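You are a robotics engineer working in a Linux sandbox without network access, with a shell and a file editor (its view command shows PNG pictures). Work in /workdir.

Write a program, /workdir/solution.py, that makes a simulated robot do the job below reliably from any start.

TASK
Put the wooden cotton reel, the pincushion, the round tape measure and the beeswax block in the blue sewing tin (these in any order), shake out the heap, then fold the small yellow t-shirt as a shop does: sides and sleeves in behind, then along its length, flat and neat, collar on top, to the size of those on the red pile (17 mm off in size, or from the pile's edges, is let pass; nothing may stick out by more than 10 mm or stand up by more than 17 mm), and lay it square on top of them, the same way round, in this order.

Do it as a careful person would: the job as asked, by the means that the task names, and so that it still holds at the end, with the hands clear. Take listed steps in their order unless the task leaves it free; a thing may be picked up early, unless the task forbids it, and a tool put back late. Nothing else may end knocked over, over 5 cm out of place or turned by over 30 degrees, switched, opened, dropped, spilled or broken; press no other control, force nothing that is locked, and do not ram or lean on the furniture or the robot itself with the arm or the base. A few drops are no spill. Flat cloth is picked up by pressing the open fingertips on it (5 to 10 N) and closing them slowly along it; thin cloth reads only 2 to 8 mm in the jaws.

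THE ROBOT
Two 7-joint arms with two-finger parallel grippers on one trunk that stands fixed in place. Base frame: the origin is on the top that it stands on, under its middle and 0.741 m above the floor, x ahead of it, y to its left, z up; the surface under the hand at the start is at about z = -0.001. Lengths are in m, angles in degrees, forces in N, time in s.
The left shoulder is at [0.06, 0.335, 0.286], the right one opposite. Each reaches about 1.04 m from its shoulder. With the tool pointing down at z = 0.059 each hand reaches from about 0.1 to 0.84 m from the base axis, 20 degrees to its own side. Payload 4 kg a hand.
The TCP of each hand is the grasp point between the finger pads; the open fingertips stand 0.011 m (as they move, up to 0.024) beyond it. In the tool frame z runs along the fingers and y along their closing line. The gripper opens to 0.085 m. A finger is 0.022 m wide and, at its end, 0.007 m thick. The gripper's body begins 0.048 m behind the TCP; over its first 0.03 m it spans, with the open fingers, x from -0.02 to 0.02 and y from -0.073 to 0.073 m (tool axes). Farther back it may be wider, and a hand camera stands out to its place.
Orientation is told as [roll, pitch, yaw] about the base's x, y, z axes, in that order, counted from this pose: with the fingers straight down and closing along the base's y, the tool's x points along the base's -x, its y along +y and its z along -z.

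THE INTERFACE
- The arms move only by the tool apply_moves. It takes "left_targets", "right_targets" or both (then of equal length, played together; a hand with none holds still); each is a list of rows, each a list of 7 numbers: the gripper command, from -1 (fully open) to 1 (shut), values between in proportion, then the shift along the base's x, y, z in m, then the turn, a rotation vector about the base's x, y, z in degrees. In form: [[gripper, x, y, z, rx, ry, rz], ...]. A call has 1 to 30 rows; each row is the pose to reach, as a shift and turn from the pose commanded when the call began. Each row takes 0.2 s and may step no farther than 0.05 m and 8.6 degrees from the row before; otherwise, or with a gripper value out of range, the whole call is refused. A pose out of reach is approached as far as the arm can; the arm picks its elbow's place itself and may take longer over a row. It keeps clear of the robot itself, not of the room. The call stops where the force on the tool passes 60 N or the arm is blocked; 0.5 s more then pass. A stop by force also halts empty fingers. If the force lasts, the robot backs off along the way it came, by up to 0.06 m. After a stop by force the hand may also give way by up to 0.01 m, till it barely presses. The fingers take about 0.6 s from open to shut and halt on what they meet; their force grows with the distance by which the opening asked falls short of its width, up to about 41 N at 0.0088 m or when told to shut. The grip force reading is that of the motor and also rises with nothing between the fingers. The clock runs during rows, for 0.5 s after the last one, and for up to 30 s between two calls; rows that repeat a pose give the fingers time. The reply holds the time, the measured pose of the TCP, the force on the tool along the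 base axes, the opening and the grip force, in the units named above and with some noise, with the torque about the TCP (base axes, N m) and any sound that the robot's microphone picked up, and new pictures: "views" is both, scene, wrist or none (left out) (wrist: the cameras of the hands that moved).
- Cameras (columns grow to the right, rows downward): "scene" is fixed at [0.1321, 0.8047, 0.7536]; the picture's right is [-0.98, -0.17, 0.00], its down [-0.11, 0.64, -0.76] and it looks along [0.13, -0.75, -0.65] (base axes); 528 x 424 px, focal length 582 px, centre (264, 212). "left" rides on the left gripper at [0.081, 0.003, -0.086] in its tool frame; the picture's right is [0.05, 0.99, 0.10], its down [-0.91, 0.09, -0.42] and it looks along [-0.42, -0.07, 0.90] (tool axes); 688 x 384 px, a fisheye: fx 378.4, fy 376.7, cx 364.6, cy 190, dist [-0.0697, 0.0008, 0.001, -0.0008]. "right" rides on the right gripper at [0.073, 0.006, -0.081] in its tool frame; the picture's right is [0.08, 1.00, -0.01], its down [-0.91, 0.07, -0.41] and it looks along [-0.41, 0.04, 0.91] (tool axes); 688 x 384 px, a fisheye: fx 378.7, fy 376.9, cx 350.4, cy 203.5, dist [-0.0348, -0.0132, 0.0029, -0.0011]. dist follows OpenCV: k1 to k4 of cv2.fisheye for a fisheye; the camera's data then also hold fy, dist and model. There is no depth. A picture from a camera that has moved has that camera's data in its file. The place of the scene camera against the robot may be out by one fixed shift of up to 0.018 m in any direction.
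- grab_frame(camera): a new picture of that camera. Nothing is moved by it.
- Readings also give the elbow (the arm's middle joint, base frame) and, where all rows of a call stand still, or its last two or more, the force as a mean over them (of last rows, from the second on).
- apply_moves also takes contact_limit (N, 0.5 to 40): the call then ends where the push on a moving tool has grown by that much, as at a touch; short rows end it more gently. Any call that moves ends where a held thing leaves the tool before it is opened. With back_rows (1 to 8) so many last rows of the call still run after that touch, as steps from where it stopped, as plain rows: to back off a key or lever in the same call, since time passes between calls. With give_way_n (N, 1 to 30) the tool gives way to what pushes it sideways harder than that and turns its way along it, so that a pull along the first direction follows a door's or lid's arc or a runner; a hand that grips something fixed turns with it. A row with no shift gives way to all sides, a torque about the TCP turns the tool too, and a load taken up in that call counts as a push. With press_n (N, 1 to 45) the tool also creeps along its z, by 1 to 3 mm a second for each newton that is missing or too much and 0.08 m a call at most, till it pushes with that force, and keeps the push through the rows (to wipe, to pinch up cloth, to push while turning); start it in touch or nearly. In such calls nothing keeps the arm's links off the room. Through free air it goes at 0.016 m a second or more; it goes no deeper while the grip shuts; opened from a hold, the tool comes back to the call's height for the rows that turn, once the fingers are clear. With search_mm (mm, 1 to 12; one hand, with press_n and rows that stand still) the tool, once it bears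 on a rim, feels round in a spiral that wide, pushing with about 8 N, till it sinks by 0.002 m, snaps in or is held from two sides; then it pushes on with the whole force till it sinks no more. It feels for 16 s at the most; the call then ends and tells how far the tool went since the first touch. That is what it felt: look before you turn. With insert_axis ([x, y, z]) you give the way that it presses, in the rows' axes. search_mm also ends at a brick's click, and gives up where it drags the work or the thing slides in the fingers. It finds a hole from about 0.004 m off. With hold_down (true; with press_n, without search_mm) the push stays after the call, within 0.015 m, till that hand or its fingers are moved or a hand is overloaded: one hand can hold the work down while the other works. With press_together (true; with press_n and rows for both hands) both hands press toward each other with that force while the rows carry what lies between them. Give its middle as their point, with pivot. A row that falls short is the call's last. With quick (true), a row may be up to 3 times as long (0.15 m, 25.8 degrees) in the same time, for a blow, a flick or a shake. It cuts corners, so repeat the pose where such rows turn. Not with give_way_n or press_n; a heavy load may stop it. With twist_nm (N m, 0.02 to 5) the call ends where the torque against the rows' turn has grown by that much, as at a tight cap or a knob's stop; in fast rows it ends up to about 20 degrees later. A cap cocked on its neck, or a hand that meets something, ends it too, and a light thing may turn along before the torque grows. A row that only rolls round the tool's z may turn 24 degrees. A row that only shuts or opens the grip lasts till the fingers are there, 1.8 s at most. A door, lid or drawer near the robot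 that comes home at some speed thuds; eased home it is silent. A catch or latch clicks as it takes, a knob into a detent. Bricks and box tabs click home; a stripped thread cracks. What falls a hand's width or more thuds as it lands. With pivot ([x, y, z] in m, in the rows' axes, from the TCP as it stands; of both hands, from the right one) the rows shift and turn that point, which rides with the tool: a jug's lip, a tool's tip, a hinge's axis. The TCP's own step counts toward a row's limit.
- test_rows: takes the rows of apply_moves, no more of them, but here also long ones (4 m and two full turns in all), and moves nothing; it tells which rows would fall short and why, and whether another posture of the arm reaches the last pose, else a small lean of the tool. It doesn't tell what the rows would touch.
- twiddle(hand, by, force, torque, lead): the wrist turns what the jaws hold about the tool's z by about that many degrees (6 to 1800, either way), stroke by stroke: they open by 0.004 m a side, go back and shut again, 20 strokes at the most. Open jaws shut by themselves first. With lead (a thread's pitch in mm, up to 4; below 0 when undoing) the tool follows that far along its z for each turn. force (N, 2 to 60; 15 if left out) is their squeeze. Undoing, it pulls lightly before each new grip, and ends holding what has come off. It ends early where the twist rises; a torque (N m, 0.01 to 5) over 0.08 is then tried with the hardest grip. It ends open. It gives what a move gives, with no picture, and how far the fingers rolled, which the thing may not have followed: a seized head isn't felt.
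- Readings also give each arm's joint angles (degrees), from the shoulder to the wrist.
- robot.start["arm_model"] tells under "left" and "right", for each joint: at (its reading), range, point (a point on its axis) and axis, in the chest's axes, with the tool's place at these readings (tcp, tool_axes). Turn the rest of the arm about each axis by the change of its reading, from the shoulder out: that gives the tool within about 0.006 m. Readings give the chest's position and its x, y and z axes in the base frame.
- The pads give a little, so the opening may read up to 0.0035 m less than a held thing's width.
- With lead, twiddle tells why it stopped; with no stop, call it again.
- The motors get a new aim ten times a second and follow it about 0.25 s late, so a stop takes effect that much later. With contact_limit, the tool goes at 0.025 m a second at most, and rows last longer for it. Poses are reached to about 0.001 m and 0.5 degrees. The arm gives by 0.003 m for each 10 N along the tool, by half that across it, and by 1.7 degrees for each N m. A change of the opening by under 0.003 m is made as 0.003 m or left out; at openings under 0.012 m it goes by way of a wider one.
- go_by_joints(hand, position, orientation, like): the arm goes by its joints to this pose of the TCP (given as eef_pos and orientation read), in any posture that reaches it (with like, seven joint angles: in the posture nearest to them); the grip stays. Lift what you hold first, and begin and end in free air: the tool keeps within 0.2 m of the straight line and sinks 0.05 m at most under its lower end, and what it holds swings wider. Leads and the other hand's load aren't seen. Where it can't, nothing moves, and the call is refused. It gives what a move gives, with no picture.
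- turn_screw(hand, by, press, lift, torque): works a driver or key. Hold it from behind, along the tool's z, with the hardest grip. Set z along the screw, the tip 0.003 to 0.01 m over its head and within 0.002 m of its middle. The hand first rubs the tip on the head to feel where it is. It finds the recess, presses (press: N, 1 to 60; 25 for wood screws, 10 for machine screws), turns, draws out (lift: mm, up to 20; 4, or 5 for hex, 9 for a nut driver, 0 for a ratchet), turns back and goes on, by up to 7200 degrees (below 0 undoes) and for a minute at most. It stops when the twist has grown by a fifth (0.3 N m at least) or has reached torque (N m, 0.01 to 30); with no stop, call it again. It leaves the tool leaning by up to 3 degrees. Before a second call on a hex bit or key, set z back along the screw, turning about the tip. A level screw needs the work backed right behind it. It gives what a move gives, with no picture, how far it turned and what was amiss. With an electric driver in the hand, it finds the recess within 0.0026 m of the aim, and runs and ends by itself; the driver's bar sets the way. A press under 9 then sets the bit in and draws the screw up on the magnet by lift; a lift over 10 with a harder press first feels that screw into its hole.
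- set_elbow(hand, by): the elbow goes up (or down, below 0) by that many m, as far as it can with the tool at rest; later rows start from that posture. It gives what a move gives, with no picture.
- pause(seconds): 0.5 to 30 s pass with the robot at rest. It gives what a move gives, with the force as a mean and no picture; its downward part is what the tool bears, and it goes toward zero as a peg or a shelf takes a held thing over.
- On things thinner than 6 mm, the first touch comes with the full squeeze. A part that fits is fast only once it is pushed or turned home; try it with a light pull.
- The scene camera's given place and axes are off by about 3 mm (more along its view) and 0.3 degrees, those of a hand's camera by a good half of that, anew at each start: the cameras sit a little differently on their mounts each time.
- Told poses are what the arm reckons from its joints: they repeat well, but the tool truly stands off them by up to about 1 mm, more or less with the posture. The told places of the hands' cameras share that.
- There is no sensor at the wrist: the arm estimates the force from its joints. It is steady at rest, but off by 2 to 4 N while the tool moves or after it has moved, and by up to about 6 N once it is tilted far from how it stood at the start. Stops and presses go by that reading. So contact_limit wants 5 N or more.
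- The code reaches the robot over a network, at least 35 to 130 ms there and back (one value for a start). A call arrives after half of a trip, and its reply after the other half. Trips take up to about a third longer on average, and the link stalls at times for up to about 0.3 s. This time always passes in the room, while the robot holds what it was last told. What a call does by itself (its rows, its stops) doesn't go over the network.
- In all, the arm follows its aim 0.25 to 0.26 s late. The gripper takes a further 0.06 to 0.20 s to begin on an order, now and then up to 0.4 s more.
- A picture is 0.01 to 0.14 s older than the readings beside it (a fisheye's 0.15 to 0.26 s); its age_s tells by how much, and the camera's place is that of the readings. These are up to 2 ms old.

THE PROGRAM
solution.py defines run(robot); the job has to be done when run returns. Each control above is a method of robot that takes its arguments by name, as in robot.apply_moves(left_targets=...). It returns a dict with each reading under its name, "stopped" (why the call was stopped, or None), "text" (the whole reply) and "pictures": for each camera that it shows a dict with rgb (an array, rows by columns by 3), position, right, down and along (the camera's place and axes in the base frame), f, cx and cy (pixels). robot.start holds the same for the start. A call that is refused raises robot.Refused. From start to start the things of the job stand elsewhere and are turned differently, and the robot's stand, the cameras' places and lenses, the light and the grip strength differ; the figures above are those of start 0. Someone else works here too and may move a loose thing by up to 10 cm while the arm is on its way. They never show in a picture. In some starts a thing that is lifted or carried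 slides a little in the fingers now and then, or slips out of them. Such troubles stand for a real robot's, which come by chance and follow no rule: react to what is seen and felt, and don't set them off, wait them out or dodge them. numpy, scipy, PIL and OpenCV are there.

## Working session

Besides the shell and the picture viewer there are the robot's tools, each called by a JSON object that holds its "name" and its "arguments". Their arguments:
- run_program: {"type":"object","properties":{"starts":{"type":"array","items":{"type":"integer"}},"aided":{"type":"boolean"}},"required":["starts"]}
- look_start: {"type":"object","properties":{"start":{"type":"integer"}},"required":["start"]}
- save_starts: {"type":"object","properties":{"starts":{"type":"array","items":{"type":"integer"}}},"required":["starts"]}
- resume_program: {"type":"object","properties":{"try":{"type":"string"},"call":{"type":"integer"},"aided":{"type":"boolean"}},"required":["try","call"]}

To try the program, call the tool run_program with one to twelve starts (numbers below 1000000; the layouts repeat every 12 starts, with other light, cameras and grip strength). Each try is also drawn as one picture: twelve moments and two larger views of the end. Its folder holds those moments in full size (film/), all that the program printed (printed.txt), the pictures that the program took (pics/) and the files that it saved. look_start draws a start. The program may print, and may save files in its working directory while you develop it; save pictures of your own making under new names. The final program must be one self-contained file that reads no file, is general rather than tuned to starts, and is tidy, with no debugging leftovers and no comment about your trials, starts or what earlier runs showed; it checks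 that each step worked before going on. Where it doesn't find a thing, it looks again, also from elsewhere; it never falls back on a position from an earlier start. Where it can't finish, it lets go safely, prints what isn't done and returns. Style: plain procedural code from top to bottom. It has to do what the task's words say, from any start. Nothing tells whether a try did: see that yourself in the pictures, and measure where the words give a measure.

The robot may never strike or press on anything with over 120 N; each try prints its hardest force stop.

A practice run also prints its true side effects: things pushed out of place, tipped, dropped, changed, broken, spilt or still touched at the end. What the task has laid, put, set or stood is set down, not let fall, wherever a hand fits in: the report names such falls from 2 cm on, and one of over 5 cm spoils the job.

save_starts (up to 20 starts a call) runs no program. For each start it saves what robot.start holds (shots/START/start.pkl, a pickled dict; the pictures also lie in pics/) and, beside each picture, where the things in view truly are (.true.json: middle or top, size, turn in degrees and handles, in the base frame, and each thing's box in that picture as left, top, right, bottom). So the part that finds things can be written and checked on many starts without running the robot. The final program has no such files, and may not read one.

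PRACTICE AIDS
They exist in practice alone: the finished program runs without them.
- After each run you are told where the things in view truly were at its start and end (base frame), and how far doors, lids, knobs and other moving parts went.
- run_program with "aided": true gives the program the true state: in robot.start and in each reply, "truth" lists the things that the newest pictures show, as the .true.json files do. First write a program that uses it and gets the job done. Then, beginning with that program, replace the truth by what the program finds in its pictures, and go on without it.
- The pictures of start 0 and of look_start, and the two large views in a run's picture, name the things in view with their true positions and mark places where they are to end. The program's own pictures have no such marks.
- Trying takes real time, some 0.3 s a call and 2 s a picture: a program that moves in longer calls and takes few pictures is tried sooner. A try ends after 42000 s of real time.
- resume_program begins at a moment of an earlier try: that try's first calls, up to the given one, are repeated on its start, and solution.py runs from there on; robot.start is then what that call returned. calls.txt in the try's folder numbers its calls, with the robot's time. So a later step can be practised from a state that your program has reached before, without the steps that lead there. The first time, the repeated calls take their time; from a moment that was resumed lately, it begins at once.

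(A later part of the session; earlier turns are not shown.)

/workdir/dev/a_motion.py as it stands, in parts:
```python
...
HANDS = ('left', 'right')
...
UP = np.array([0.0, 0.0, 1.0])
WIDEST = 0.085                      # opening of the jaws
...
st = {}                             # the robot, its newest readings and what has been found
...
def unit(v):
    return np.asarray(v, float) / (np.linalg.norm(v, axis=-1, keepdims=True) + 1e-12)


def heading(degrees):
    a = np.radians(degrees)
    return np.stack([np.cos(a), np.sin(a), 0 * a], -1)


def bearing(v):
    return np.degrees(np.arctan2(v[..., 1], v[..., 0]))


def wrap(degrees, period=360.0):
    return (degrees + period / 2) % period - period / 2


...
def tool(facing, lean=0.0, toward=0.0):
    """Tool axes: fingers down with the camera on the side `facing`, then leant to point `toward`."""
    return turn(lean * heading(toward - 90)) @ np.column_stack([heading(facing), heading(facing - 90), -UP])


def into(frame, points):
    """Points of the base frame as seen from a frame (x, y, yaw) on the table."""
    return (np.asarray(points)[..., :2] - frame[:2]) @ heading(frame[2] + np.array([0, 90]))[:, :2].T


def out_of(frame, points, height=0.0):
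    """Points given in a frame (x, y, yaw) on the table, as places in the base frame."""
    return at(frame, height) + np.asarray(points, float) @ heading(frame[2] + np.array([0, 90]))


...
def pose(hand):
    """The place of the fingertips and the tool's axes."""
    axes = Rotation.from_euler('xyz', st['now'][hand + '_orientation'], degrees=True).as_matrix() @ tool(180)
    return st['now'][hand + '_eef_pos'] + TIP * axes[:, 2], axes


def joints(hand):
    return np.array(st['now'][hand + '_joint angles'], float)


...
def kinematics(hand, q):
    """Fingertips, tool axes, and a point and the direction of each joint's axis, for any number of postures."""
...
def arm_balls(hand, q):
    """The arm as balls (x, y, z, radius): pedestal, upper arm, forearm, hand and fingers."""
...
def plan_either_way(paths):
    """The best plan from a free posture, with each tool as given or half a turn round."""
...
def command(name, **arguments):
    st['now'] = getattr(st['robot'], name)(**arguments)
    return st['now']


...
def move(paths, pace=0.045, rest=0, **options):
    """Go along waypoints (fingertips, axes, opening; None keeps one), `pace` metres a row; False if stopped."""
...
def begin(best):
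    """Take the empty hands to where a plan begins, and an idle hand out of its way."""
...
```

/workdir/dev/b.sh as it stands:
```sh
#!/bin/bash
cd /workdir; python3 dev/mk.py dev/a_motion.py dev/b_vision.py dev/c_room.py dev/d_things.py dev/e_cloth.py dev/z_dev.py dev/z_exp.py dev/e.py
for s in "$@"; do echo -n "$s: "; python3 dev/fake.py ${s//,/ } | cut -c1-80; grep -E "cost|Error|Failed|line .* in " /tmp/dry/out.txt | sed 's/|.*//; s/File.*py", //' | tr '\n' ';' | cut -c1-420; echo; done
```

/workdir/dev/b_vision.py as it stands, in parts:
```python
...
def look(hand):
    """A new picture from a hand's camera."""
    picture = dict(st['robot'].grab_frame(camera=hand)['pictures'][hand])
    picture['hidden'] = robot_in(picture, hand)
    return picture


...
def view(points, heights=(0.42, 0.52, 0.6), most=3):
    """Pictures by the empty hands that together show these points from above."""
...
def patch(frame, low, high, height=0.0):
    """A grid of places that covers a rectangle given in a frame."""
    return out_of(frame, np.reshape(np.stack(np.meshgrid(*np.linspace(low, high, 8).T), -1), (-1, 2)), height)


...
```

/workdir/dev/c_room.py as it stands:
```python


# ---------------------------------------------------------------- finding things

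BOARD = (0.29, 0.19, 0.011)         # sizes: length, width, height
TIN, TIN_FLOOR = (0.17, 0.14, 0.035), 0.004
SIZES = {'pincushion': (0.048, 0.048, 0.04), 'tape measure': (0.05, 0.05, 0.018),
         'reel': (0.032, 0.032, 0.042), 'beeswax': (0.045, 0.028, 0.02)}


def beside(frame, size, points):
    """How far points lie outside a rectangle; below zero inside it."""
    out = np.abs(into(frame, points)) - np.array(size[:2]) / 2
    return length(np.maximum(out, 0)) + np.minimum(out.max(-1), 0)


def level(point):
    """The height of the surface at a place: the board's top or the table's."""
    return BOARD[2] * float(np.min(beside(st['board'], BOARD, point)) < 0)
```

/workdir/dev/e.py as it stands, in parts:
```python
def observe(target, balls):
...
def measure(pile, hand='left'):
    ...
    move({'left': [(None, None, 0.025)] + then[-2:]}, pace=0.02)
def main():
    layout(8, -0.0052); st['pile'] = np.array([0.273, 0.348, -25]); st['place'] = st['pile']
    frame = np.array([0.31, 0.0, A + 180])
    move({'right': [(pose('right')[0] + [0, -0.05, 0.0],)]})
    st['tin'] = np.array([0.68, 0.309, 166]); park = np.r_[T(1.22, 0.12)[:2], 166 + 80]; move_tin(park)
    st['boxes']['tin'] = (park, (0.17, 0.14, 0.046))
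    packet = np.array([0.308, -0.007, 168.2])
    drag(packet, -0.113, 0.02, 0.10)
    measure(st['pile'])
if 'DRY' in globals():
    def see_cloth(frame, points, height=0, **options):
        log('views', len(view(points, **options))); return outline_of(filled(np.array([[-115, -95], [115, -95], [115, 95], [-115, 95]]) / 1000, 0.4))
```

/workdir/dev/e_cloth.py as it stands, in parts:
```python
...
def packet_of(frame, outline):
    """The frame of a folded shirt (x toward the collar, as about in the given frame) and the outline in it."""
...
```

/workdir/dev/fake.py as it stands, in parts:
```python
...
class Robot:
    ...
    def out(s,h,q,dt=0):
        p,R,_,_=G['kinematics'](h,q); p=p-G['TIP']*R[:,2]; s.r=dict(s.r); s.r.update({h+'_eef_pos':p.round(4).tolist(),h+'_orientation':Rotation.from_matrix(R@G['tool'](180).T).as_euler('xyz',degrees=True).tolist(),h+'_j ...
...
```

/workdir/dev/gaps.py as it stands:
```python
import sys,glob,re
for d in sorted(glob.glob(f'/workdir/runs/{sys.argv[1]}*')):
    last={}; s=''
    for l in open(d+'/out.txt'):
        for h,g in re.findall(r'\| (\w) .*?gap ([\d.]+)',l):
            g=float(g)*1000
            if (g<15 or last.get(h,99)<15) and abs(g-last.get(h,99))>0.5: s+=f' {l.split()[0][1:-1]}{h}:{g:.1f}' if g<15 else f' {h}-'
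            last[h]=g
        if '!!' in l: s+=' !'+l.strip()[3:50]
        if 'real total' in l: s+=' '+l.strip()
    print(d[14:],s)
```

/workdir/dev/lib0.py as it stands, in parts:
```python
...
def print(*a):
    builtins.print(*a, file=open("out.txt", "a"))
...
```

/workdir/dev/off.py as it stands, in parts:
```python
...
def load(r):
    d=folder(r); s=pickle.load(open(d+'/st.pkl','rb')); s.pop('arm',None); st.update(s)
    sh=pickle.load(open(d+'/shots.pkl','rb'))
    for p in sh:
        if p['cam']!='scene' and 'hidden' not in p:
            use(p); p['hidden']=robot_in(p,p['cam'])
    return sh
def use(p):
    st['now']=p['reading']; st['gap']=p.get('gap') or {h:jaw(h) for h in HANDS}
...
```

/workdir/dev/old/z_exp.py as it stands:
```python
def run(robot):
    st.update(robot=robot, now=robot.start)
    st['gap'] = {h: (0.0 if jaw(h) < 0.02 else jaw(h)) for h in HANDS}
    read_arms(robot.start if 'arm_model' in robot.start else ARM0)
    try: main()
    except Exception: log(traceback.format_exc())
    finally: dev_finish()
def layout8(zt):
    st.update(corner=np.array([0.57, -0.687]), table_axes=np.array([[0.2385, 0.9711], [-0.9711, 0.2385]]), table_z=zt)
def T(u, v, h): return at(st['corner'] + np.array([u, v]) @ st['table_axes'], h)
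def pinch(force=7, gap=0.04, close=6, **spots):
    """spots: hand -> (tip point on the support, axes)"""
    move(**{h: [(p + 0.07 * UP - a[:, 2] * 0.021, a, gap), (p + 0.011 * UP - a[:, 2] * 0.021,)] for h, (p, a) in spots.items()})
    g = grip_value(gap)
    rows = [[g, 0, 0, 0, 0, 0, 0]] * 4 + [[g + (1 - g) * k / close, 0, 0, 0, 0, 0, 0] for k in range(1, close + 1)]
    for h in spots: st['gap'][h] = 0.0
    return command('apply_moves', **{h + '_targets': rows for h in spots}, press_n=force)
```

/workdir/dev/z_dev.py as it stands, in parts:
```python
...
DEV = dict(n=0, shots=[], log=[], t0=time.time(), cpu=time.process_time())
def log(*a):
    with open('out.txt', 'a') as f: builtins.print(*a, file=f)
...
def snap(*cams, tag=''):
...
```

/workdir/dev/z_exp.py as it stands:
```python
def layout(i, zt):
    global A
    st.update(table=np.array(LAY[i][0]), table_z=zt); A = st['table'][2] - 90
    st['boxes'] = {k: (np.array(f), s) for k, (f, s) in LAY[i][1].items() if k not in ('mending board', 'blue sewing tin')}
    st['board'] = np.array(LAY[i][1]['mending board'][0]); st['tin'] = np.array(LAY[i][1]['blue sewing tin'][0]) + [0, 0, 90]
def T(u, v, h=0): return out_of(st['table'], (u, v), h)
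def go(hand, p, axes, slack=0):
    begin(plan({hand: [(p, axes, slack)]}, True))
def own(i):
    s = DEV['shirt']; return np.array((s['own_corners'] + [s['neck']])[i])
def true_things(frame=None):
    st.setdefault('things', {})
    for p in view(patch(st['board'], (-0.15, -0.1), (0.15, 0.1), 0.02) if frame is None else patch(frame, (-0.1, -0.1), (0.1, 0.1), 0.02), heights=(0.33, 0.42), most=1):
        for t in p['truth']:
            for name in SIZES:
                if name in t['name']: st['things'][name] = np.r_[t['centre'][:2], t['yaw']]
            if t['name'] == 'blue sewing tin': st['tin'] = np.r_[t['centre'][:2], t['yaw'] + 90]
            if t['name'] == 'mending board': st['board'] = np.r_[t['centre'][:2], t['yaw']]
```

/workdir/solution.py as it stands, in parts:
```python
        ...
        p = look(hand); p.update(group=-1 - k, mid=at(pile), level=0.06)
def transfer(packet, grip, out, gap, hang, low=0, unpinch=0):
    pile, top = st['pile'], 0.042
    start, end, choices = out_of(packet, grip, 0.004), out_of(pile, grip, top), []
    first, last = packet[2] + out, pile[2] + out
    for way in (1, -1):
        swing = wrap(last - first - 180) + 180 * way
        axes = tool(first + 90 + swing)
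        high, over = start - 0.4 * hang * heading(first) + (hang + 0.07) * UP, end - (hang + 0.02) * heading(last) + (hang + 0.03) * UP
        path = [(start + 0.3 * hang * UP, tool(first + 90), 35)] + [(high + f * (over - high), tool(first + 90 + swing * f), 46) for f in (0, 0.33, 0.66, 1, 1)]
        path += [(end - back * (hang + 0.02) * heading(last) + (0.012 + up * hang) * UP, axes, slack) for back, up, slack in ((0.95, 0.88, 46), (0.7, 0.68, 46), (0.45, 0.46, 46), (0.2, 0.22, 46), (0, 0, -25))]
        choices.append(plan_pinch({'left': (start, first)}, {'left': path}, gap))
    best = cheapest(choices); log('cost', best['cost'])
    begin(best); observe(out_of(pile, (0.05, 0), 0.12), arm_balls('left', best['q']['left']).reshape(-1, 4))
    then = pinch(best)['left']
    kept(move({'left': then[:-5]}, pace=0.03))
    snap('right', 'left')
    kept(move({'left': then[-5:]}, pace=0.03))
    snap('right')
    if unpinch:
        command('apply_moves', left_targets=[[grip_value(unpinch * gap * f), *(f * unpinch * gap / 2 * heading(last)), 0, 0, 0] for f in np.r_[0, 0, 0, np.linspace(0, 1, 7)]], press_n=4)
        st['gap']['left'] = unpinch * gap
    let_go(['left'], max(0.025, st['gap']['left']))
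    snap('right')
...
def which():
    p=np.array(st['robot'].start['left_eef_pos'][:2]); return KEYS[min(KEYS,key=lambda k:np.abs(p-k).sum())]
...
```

View /workdir/pics/a.png

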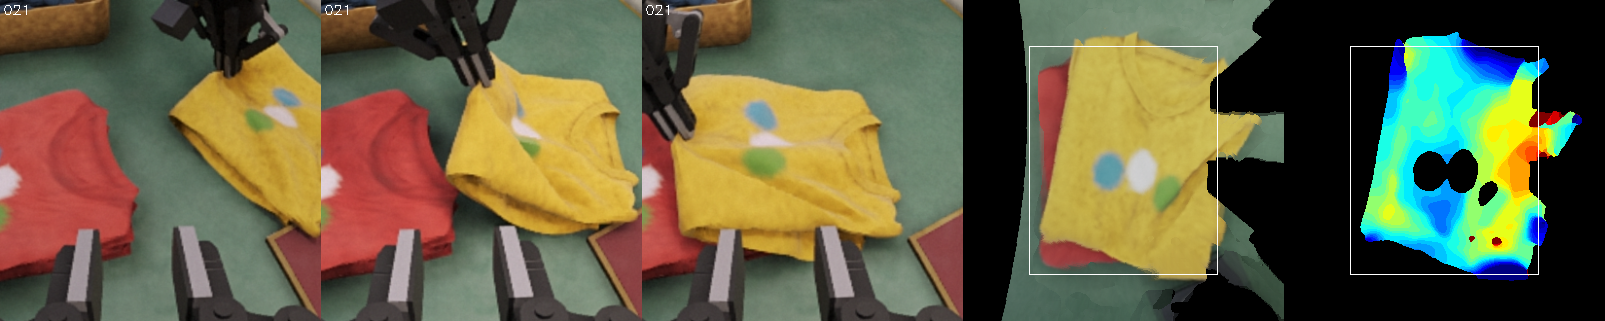

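```bash
cd /workdir && python3 - <<'E'
exec(open('/workdir/dev/off.py').read())
sh=load('021'); pile=st['pile']
for p in sh[2:6]:
    use(p); t=[t for t in p['truth'] if 'yellow' in t['name']][0]; h=into(pile,pose('left')[0]); n=into(pile,t['neck']); c=into(pile,t['own_corners'])
    print(h,n,bearing(n-h).round(1),'hem',wrap(bearing(c[0]-c[1])-90).round(1))
way=np.array([(0.272,-0.286),(0.302,-0.271),(0.33,-0.2),(0.37,-0.1),(0.37,0),(0.33,0.06),(0.26,0.06),(0.2,0.03),(0.15,0.01),(0.1,0),(0.04,0),(-0.04,0),(-0.095,0)])
for L in (0.13,0.16,0.19,0.22):
    tail=way[0]-L*heading(13.2)[:2]; out=[]
    for a,b in zip(way,way[1:]):
        for f in np.linspace(0,1,40): p=a+f*(b-a); tail=p+L*unit(tail-p)
        out.append(bearing(tail-p))
    print(L,np.array(out)[[5,7,9,11]])
E
python3 - <<'E'
s=open('/workdir/dev/e.py').read()
s=s.replace("def main():","""def slide(packet, goal, x, push, base):
    start, end = out_of(packet, (x, 0), base + 0.02), out_of(goal, (x, 0), base + 0.02)
    swing = wrap(goal[2] - packet[2]); st['gap']['left'] = WIDEST
    best = plan_either_way({'left': [(start + 0.1 * UP, tool(packet[2]), 25), (start, tool(packet[2]), -25), (end, tool(packet[2] + swing), -25)]}); log('cost', best['cost'])
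    begin(best); move({'left': best['path']['left'][:-1]})
    d = end - start
    command('apply_moves', left_targets=[[-1, 0, 0, 0, 0, 0, 0]] * 8, press_n=push)
    snap('right')
    command('apply_moves', left_targets=[[-1, *(f * d), 0, 0, f * swing] for f in np.linspace(0.1, 1, 10)], press_n=push)
    snap('right')
    move({'left': [(pose('left')[0] + 0.1 * UP,)]}); snap('right', 'right')
def main():""")
s=s.replace("    measure(st['pile'])\n","""    packet, o = packet_of(st['pile'], see_cloth(st['pile'], patch(st['pile'], (-0.13, -0.14), (0.13, 0.12), 0.05), 0.052, heights=(0.38, 0.45), most=1))
    log('packet', packet, o.min(0), o.max(0))
    observe(out_of(st['pile'], (0, 0), 0.04), np.vstack([arm_balls('left', joints('left')), arm_balls('left', joints('left')) - [0, 0, 0.15, 0]]))
    slide(packet, st['pile'], 0.0, 5, 0.042)
    measure(st['pile'])
""")
open('/workdir/dev/e.py','w').write(s)
E
dev/b.sh 68,018_start68,15
```

```text
[0.256 0.06 ] [ 0.344 -0.122] -64.4 hem -75.6
[0.15  0.009] [ 0.302 -0.049] -20.9 hem -30.9
[0.039 0.001] [ 0.228 -0.04 ] -12.3 hem -24.5
[-0.094 -0.   ] [ 0.105 -0.054] -15.0 hem -23.7
0.13 [-57.838 -14.085  -3.813  -1.36 ]
0.16 [-68.967 -28.902 -12.816  -5.557]
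0.19 [-78.57  -43.094 -23.361 -11.638]
0.22 [-86.848 -56.096 -34.594 -19.18 ]
68,018_start68,15: [41] snap#12 left  top 0.042 open 0.28 own [[0.228, -0.029, 0.004], [0.258, 0.03
cost 31.66733658776332;cost observer 5.7067945965608855 [0.75 0.5 ];cost observer 1.8242042795884328 [0.7 0.6];cost 3.2302156789994614;
```

{"name": "resume_program", "arguments": {"try": "018_start68", "call": 117, "aided": true}}

```text
start 68: the program ran to its end; ended at 387 s after 41 calls; force stops 0; side effects: none; picture: runs/022_start68/film.png
truly, at the start (base frame, m): wooden cotton reel middle [0.518, -0.006, 0.027], turned -38.0 degrees; blue sewing tin inside top [0.421, -0.092, 0.01], turned 76.0 degrees; pincushion middle [0.519, 0.073, 0.026], turned 48.0 degrees; round tape measure middle [0.454, 0.085, 0.015], turned 134.0 degrees; beeswax block middle [0.406, 0.021, 0.016], turned -32.0 degrees; small yellow t-shirt middle [0.178, -0.023, 0.026], its own corners (two of the hem, then the upper outer ends) [[0.179, -0.104, -0.004], [0.174, -0.031, -0.004], [0.283, 0.022, -0.004], [0.098, -0.076, -0.004]], the middle of its top edge [0.205, 0.061, 0.0], 21% lying open; blue sewing tin middle [0.421, -0.092, 0.023], turned 76.0 degrees; mending board middle [0.451, -0.027, 0.0], turned -110.0 degrees; folded red t-shirt middle [0.273, 0.348, 0.026], turned -115.0 degrees; dark willow basket middle [0.268, -0.4, 0.032], turned -14.0 degrees; folded red t-shirt middle [0.271, 0.339, 0.005], turned -117.0 degrees
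truly, at the end (base frame, m): wooden cotton reel middle [0.764, 0.488, 0.02], turned 39.0 degrees; blue sewing tin inside top [0.749, 0.536, -0.001], turned 156.0 degrees; pincushion middle [0.787, 0.553, 0.019], turned -175.0 degrees; round tape measure middle [0.733, 0.576, 0.008], turned -150.0 degrees; beeswax block middle [0.706, 0.513, 0.009], turned -24.0 degrees; small yellow t-shirt middle [0.265, 0.331, 0.048], its own corners (two of the hem, then the upper outer ends) [[0.366, 0.306, 0.046], [0.314, 0.252, 0.044], [0.271, 0.265, 0.047], [0.264, 0.309, 0.051]], the middle of its top edge [0.353, 0.273, 0.044], 27% lying open; folded red t-shirt middle [0.269, 0.351, 0.026], turned -115.0 degrees; folded red t-shirt middle [0.268, 0.34, 0.005], turned -116.0 degrees; blue shorts middle [0.458, 0.633, 0.047], its own corners (two of the hem, then the upper outer ends) [[0.519, 0.644, 0.016], [0.424, 0.701, 0.016], [0.426, 0.729, 0.04], [0.55, 0.674, 0.019]], the middle of its top edge [0.399, 0.696, 0.06], 20% lying open; wicker basket middle [0.449, 0.638, 0.032], turned -41.0 degrees
```

```bash
cd /workdir; python3 dev/gaps.py 022; python3 dev/res.py 022; tail -18 runs/022*/out.txt | grep -v snap| cut -c1-150
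```

```text
022_start68  7l:2.7 l- 16l:3.5 l- real total 301
022 extent [-0.113 -0.1  ] [0.122 0.085] H med/90/max [0.024 0.034 0.068] true top 0.04 pile [  0.269   0.351 -25.   ]
packet [  0.268   0.326 -36.173] [-0.116 -0.104] [0.108 0.097]
[28] go_by 2s t 365.4 +2.7 | r [0.159 0.149 0.295] lean 53 gap 0.0251 F [0.2, -0.6, -1.9] q [95, 2, -3, 130, -90, -30, 66]
cost observer 1.8137073232816254 [0.7 0.6]
cost 3.5692558381373263
[29] go_by 4s t 370.8 +5.4 | l [0.268 0.326 0.157] lean 8 gap 0.0251 F [-1.2, -1.9, -0.5] q [4, 3, -3, 131, 5, 53, 26]
[30] apply 3s t 372.4 +1.6 | l [0.269 0.325 0.057] lean 16 gap 0.0853 F [-0.7, -0.3, -1.2] q [11, 25, 0, 134, 11, 37, 15]
[31] apply 19s t 374.6 +2.2 | l [0.265 0.328 0.043] lean 16 gap 0.0853 F [1.0, 1.0, 0.0] q [11, 27, 0, 135, 12, 34, 14]
[33] apply 37s t 377.4 +2.8 | l [0.266 0.35  0.035] lean 16 gap 0.0856 F [-1.9, -2.4, 4.8] q [5, 28, 2, 135, 9, 32, 14]
[35] apply 14s t 378.7 +1.3 | l [0.266 0.351 0.133] lean 16 gap 0.0853 F [-0.6, -1.8, -1.9] q [4, 13, 1, 128, 7, 55, 17]
[38] go_by 4s t 384.9 +6.2 | l [0.288 0.359 0.259] lean 9 gap 0.0853 F [0.1, -0.2, -0.8] q [-10, -1, -1, 113, -1, 77, 122]
[40] go_by 1s t 387.0 +2.1 | l [0.314 0.416 0.244] lean 24 gap 0.0853 F [0.2, -1.6, -1.2] q [-28, 15, 2, 102, -8, 86, 145]
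real total 301
```

View /workdir/pics/a.png

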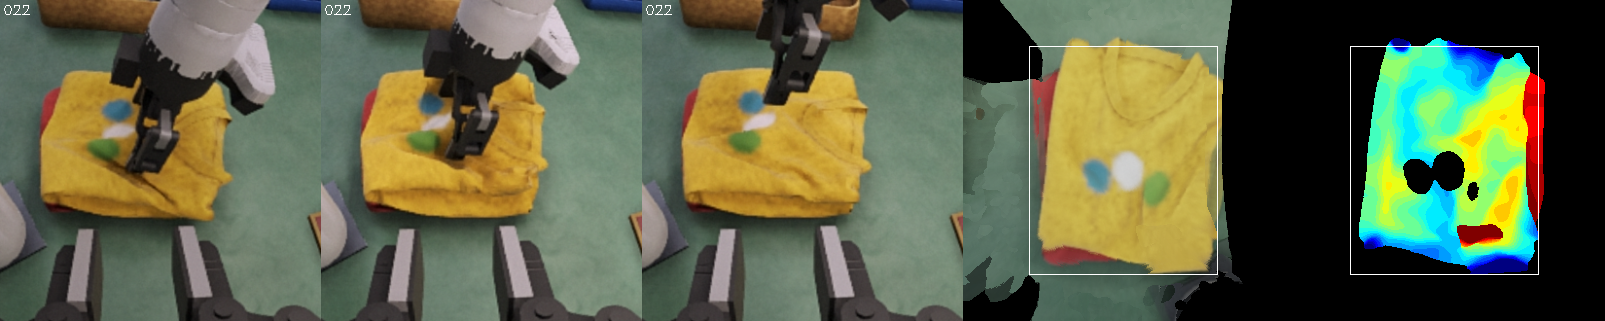

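```bash
cd /workdir && cp dev/e.py dev/old/e022.py && python3 - <<'E'
s=open('/workdir/dev/e.py').read()
open('/workdir/dev/z_exp.py','a').write(s[:s.index('def transfer')])
E
cat > dev/e.py <<'E'
def main():
    n, zt = which(); layout(n % 12, zt)
    for k in range(4):
        for h in HANDS: look(h)['tag'] = 'round'
        if k == 0: way = {h: -np.sign(joints(h)[6]) * np.sign(kinematics(h, joints(h))[3][6, 2]) for h in HANDS}
        if k < 3: command('apply_moves', **{h + '_targets': [[-1, 0, 0, 0, 0, 0, way[h] * a] for a in range(15, 91, 15)] for h in HANDS})
    st['boxes']['heap'] = (np.r_[T(0.58, 0.54)[:2], A], (0.25, 0.25, 0.12))
    st['boxes']['left'] = (np.r_[T(1.22, 0.3)[:2], A], (0.4, 0.4, 0.12))
    for p in view(patch(st['table'], (0.8, 0.1), (1.35, 0.72)), heights=(0.45, 0.55, 0.62), most=3): p['tag'] = 'left part'
    found = {}
    for p in DEV['shots']:
        for t in p['truth']: found[t['name'] + ('2' if 'red' in t['name'] and t['centre'][2] < zt + 0.02 else '')] = t
    red = found['folded red t-shirt']; st['pile'] = np.r_[red['centre'][:2], red['yaw'] + 90]; st['place'] = st['pile']
    for p in view(patch(st['pile'], (-0.14, -0.12), (0.14, 0.12), 0.04), heights=(0.36, 0.44), most=2): p['tag'] = 'pile'
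    for p in view(patch(np.r_[found['small yellow t-shirt']['centre'][:2], A], (-0.14, -0.14), (0.16, 0.14), 0.02), heights=(0.4, 0.48), most=2): p['tag'] = 'heap'
    for p in view(patch(st['board'], (-0.16, -0.11), (0.16, 0.11), 0.02), heights=(0.33, 0.42), most=2): p['tag'] = 'board'
E
dev/b.sh 0 4 8; grep apply /tmp/dry/out.txt | cut -c1-300; python3 - <<'E'
import pickle,glob
for n in list(range(13))+[16,19,20,24,28,31,32,44,56,68]:
    s=pickle.load(open(f'/workdir/shots/{n}/start.pkl','rb')); print(n,[round(x,2) for x in s['left_eef_pos']],[round(x,2) for x in s['right_eef_pos']],round(s['left_joint angles'][6]),round(s['right_joint angles'][6]),end=' | ')
E
```

```text
0: [30] snap#16 right  top 0.111 open 0.21 own [[0.135, 0.086, 0.001], [0.121, 0.15

4: [28] snap#15 left  top 0.105 open 0.21 own [[0.159, -0.541, -0.004], [0.154, -0.

8: [30] snap#15 right  top 0.111 open 0.21 own [[0.179, -0.104, 0.001], [0.174, -0.

[3] apply 0s t 1.9 +1.9 | l [0.417 0.194 0.307] lean 0 gap 0.085 F [0.0, 0.0, 0.0] q [-17, 16, -50, 90, 12, 80, 56] | r [ 0.496 -0.222  0.262] lean 0 gap 0.085 F [0.0, 0.0, 0.0] q [-5, 23, -28, 84, 11, 75, 66]
[6] apply 0s t 3.8 +1.9 | l [0.417 0.193 0.307] lean 0 gap 0.085 F [0.0, 0.0, 0.0] q [-6, 13, -33, 90, 7, 80, -28] | r [ 0.496 -0.222  0.262] lean 0 gap 0.085 F [0.0, 0.0, 0.0] q [7, 21, -9, 85, 3, 75, -17]
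[9] apply 0s t 5.7 +1.9 | l [0.417 0.193 0.307] lean 0 gap 0.085 F [0.0, 0.0, 0.0] q [4, 11, -20, 90, 4, 79, -115] | r [ 0.496 -0.222  0.262] lean 0 gap 0.085 F [0.0, 0.0, 0.0] q [20, 20, 8, 86, -3, 74, -101]
0 [0.4, 0.48, 0.29] [0.38, 0.01, 0.36] -149 134 | 1 [0.46, 0.5, 0.33] [0.38, -0.02, 0.37] -145 136 | 2 [0.49, 0.54, 0.31] [0.37, 0.06, 0.26] -138 129 | 3 [0.45, 0.44, 0.37] [0.37, 0.04, 0.35] -153 132 | 4 [0.46, -0.04, 0.39] [0.36, -0.51, 0.35] 137 -145 | 5 [0.32, 0.33, 0.39] [0.37, -0.04, 0.3] 145 135 | 6 [0.5, 0.43, 0.29] [0.46, -0.06, 0.28] -155 140 | 7 [0.4, 0.22, 0.35] [0.45, -0.1, 0.32] 158 142 | 8 [0.42, 0.19, 0.33] [0.5, -0.22, 0.29] 134 147 | 9 [0.36, 0.45, 0.35] [0.38, 0.01, 0.28] -157 133 | 10 [0.4, 0.36, 0.32] [0.37, -0.04, 0.33] 140 136 | 11 [0.4, 0.22, 0.31] [0.49, -0.24, 0.32] 124 143 | 12 [0.43, 0.59, 0.34] [0.37, 0.05, 0.26] -134 130 | 16 [0.46, -0.02, 0.36] [0.38, -0.59, 0.37] 120 -134 | 19 [0.37, 0.34, 0.33] [0.45, -0.08, 0.33] -130 142 | 20 [0.43, 0.16, 0.3] [0.49, -0.24, 0.28] 141 140 | 24 [0.41, 0.45, 0.37] [0.38, 0.02, 0.36] -155 133 | 28 [0.45, -0.09, 0.29] [0.37, -0.5, 0.37] 135 -146 | 31 [0.4, 0.23, 0.31] [0.37, -0.07, 0.39] 124 140 | 32 [0.42, 0.19, 0.3] [0.36, -0.1, 0.35] 149 139 | 44 [0.42, 0.18, 0.31] [0.44, -0.14, 0.32] 148 142 | 56 [0.42, 0.19, 0.28] [0.42, -0.18, 0.33] 145 142 | 68 [0.43, 0.16, 0.35] [0.42, -0.19, 0.33] 145 148 | 
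```

```bash
cd /workdir && python3 - <<'E'
s=open('/workdir/dev/e.py').read()
a=s.index('    for k in range(4)'); b=s.index("    st['boxes']['heap']")
s=s[:a]+"    for h in HANDS: look(h)['tag'] = 'start'\n"+s[b:]
s=s.replace("    for p in view(patch(st['table'], (0.8","    for p in view(patch(st['table'], (0.0, 0.0), (0.45, 0.55)), heights=(0.45, 0.55), most=1): p['tag'] = 'right part'\n    for p in view(patch(st['table'], (0.8")
open('/workdir/dev/e.py','w').write(s)
E
dev/b.sh 0 4 8
```

```text
0: [21] snap#10 right  top 0.111 open 0.21 own [[0.135, 0.086, 0.001], [0.121, 0.15

4: [22] snap#10 left  top 0.105 open 0.21 own [[0.159, -0.541, -0.004], [0.154, -0.

8: [20] snap#10 right  top 0.111 open 0.21 own [[0.179, -0.104, 0.001], [0.174, -0.
```

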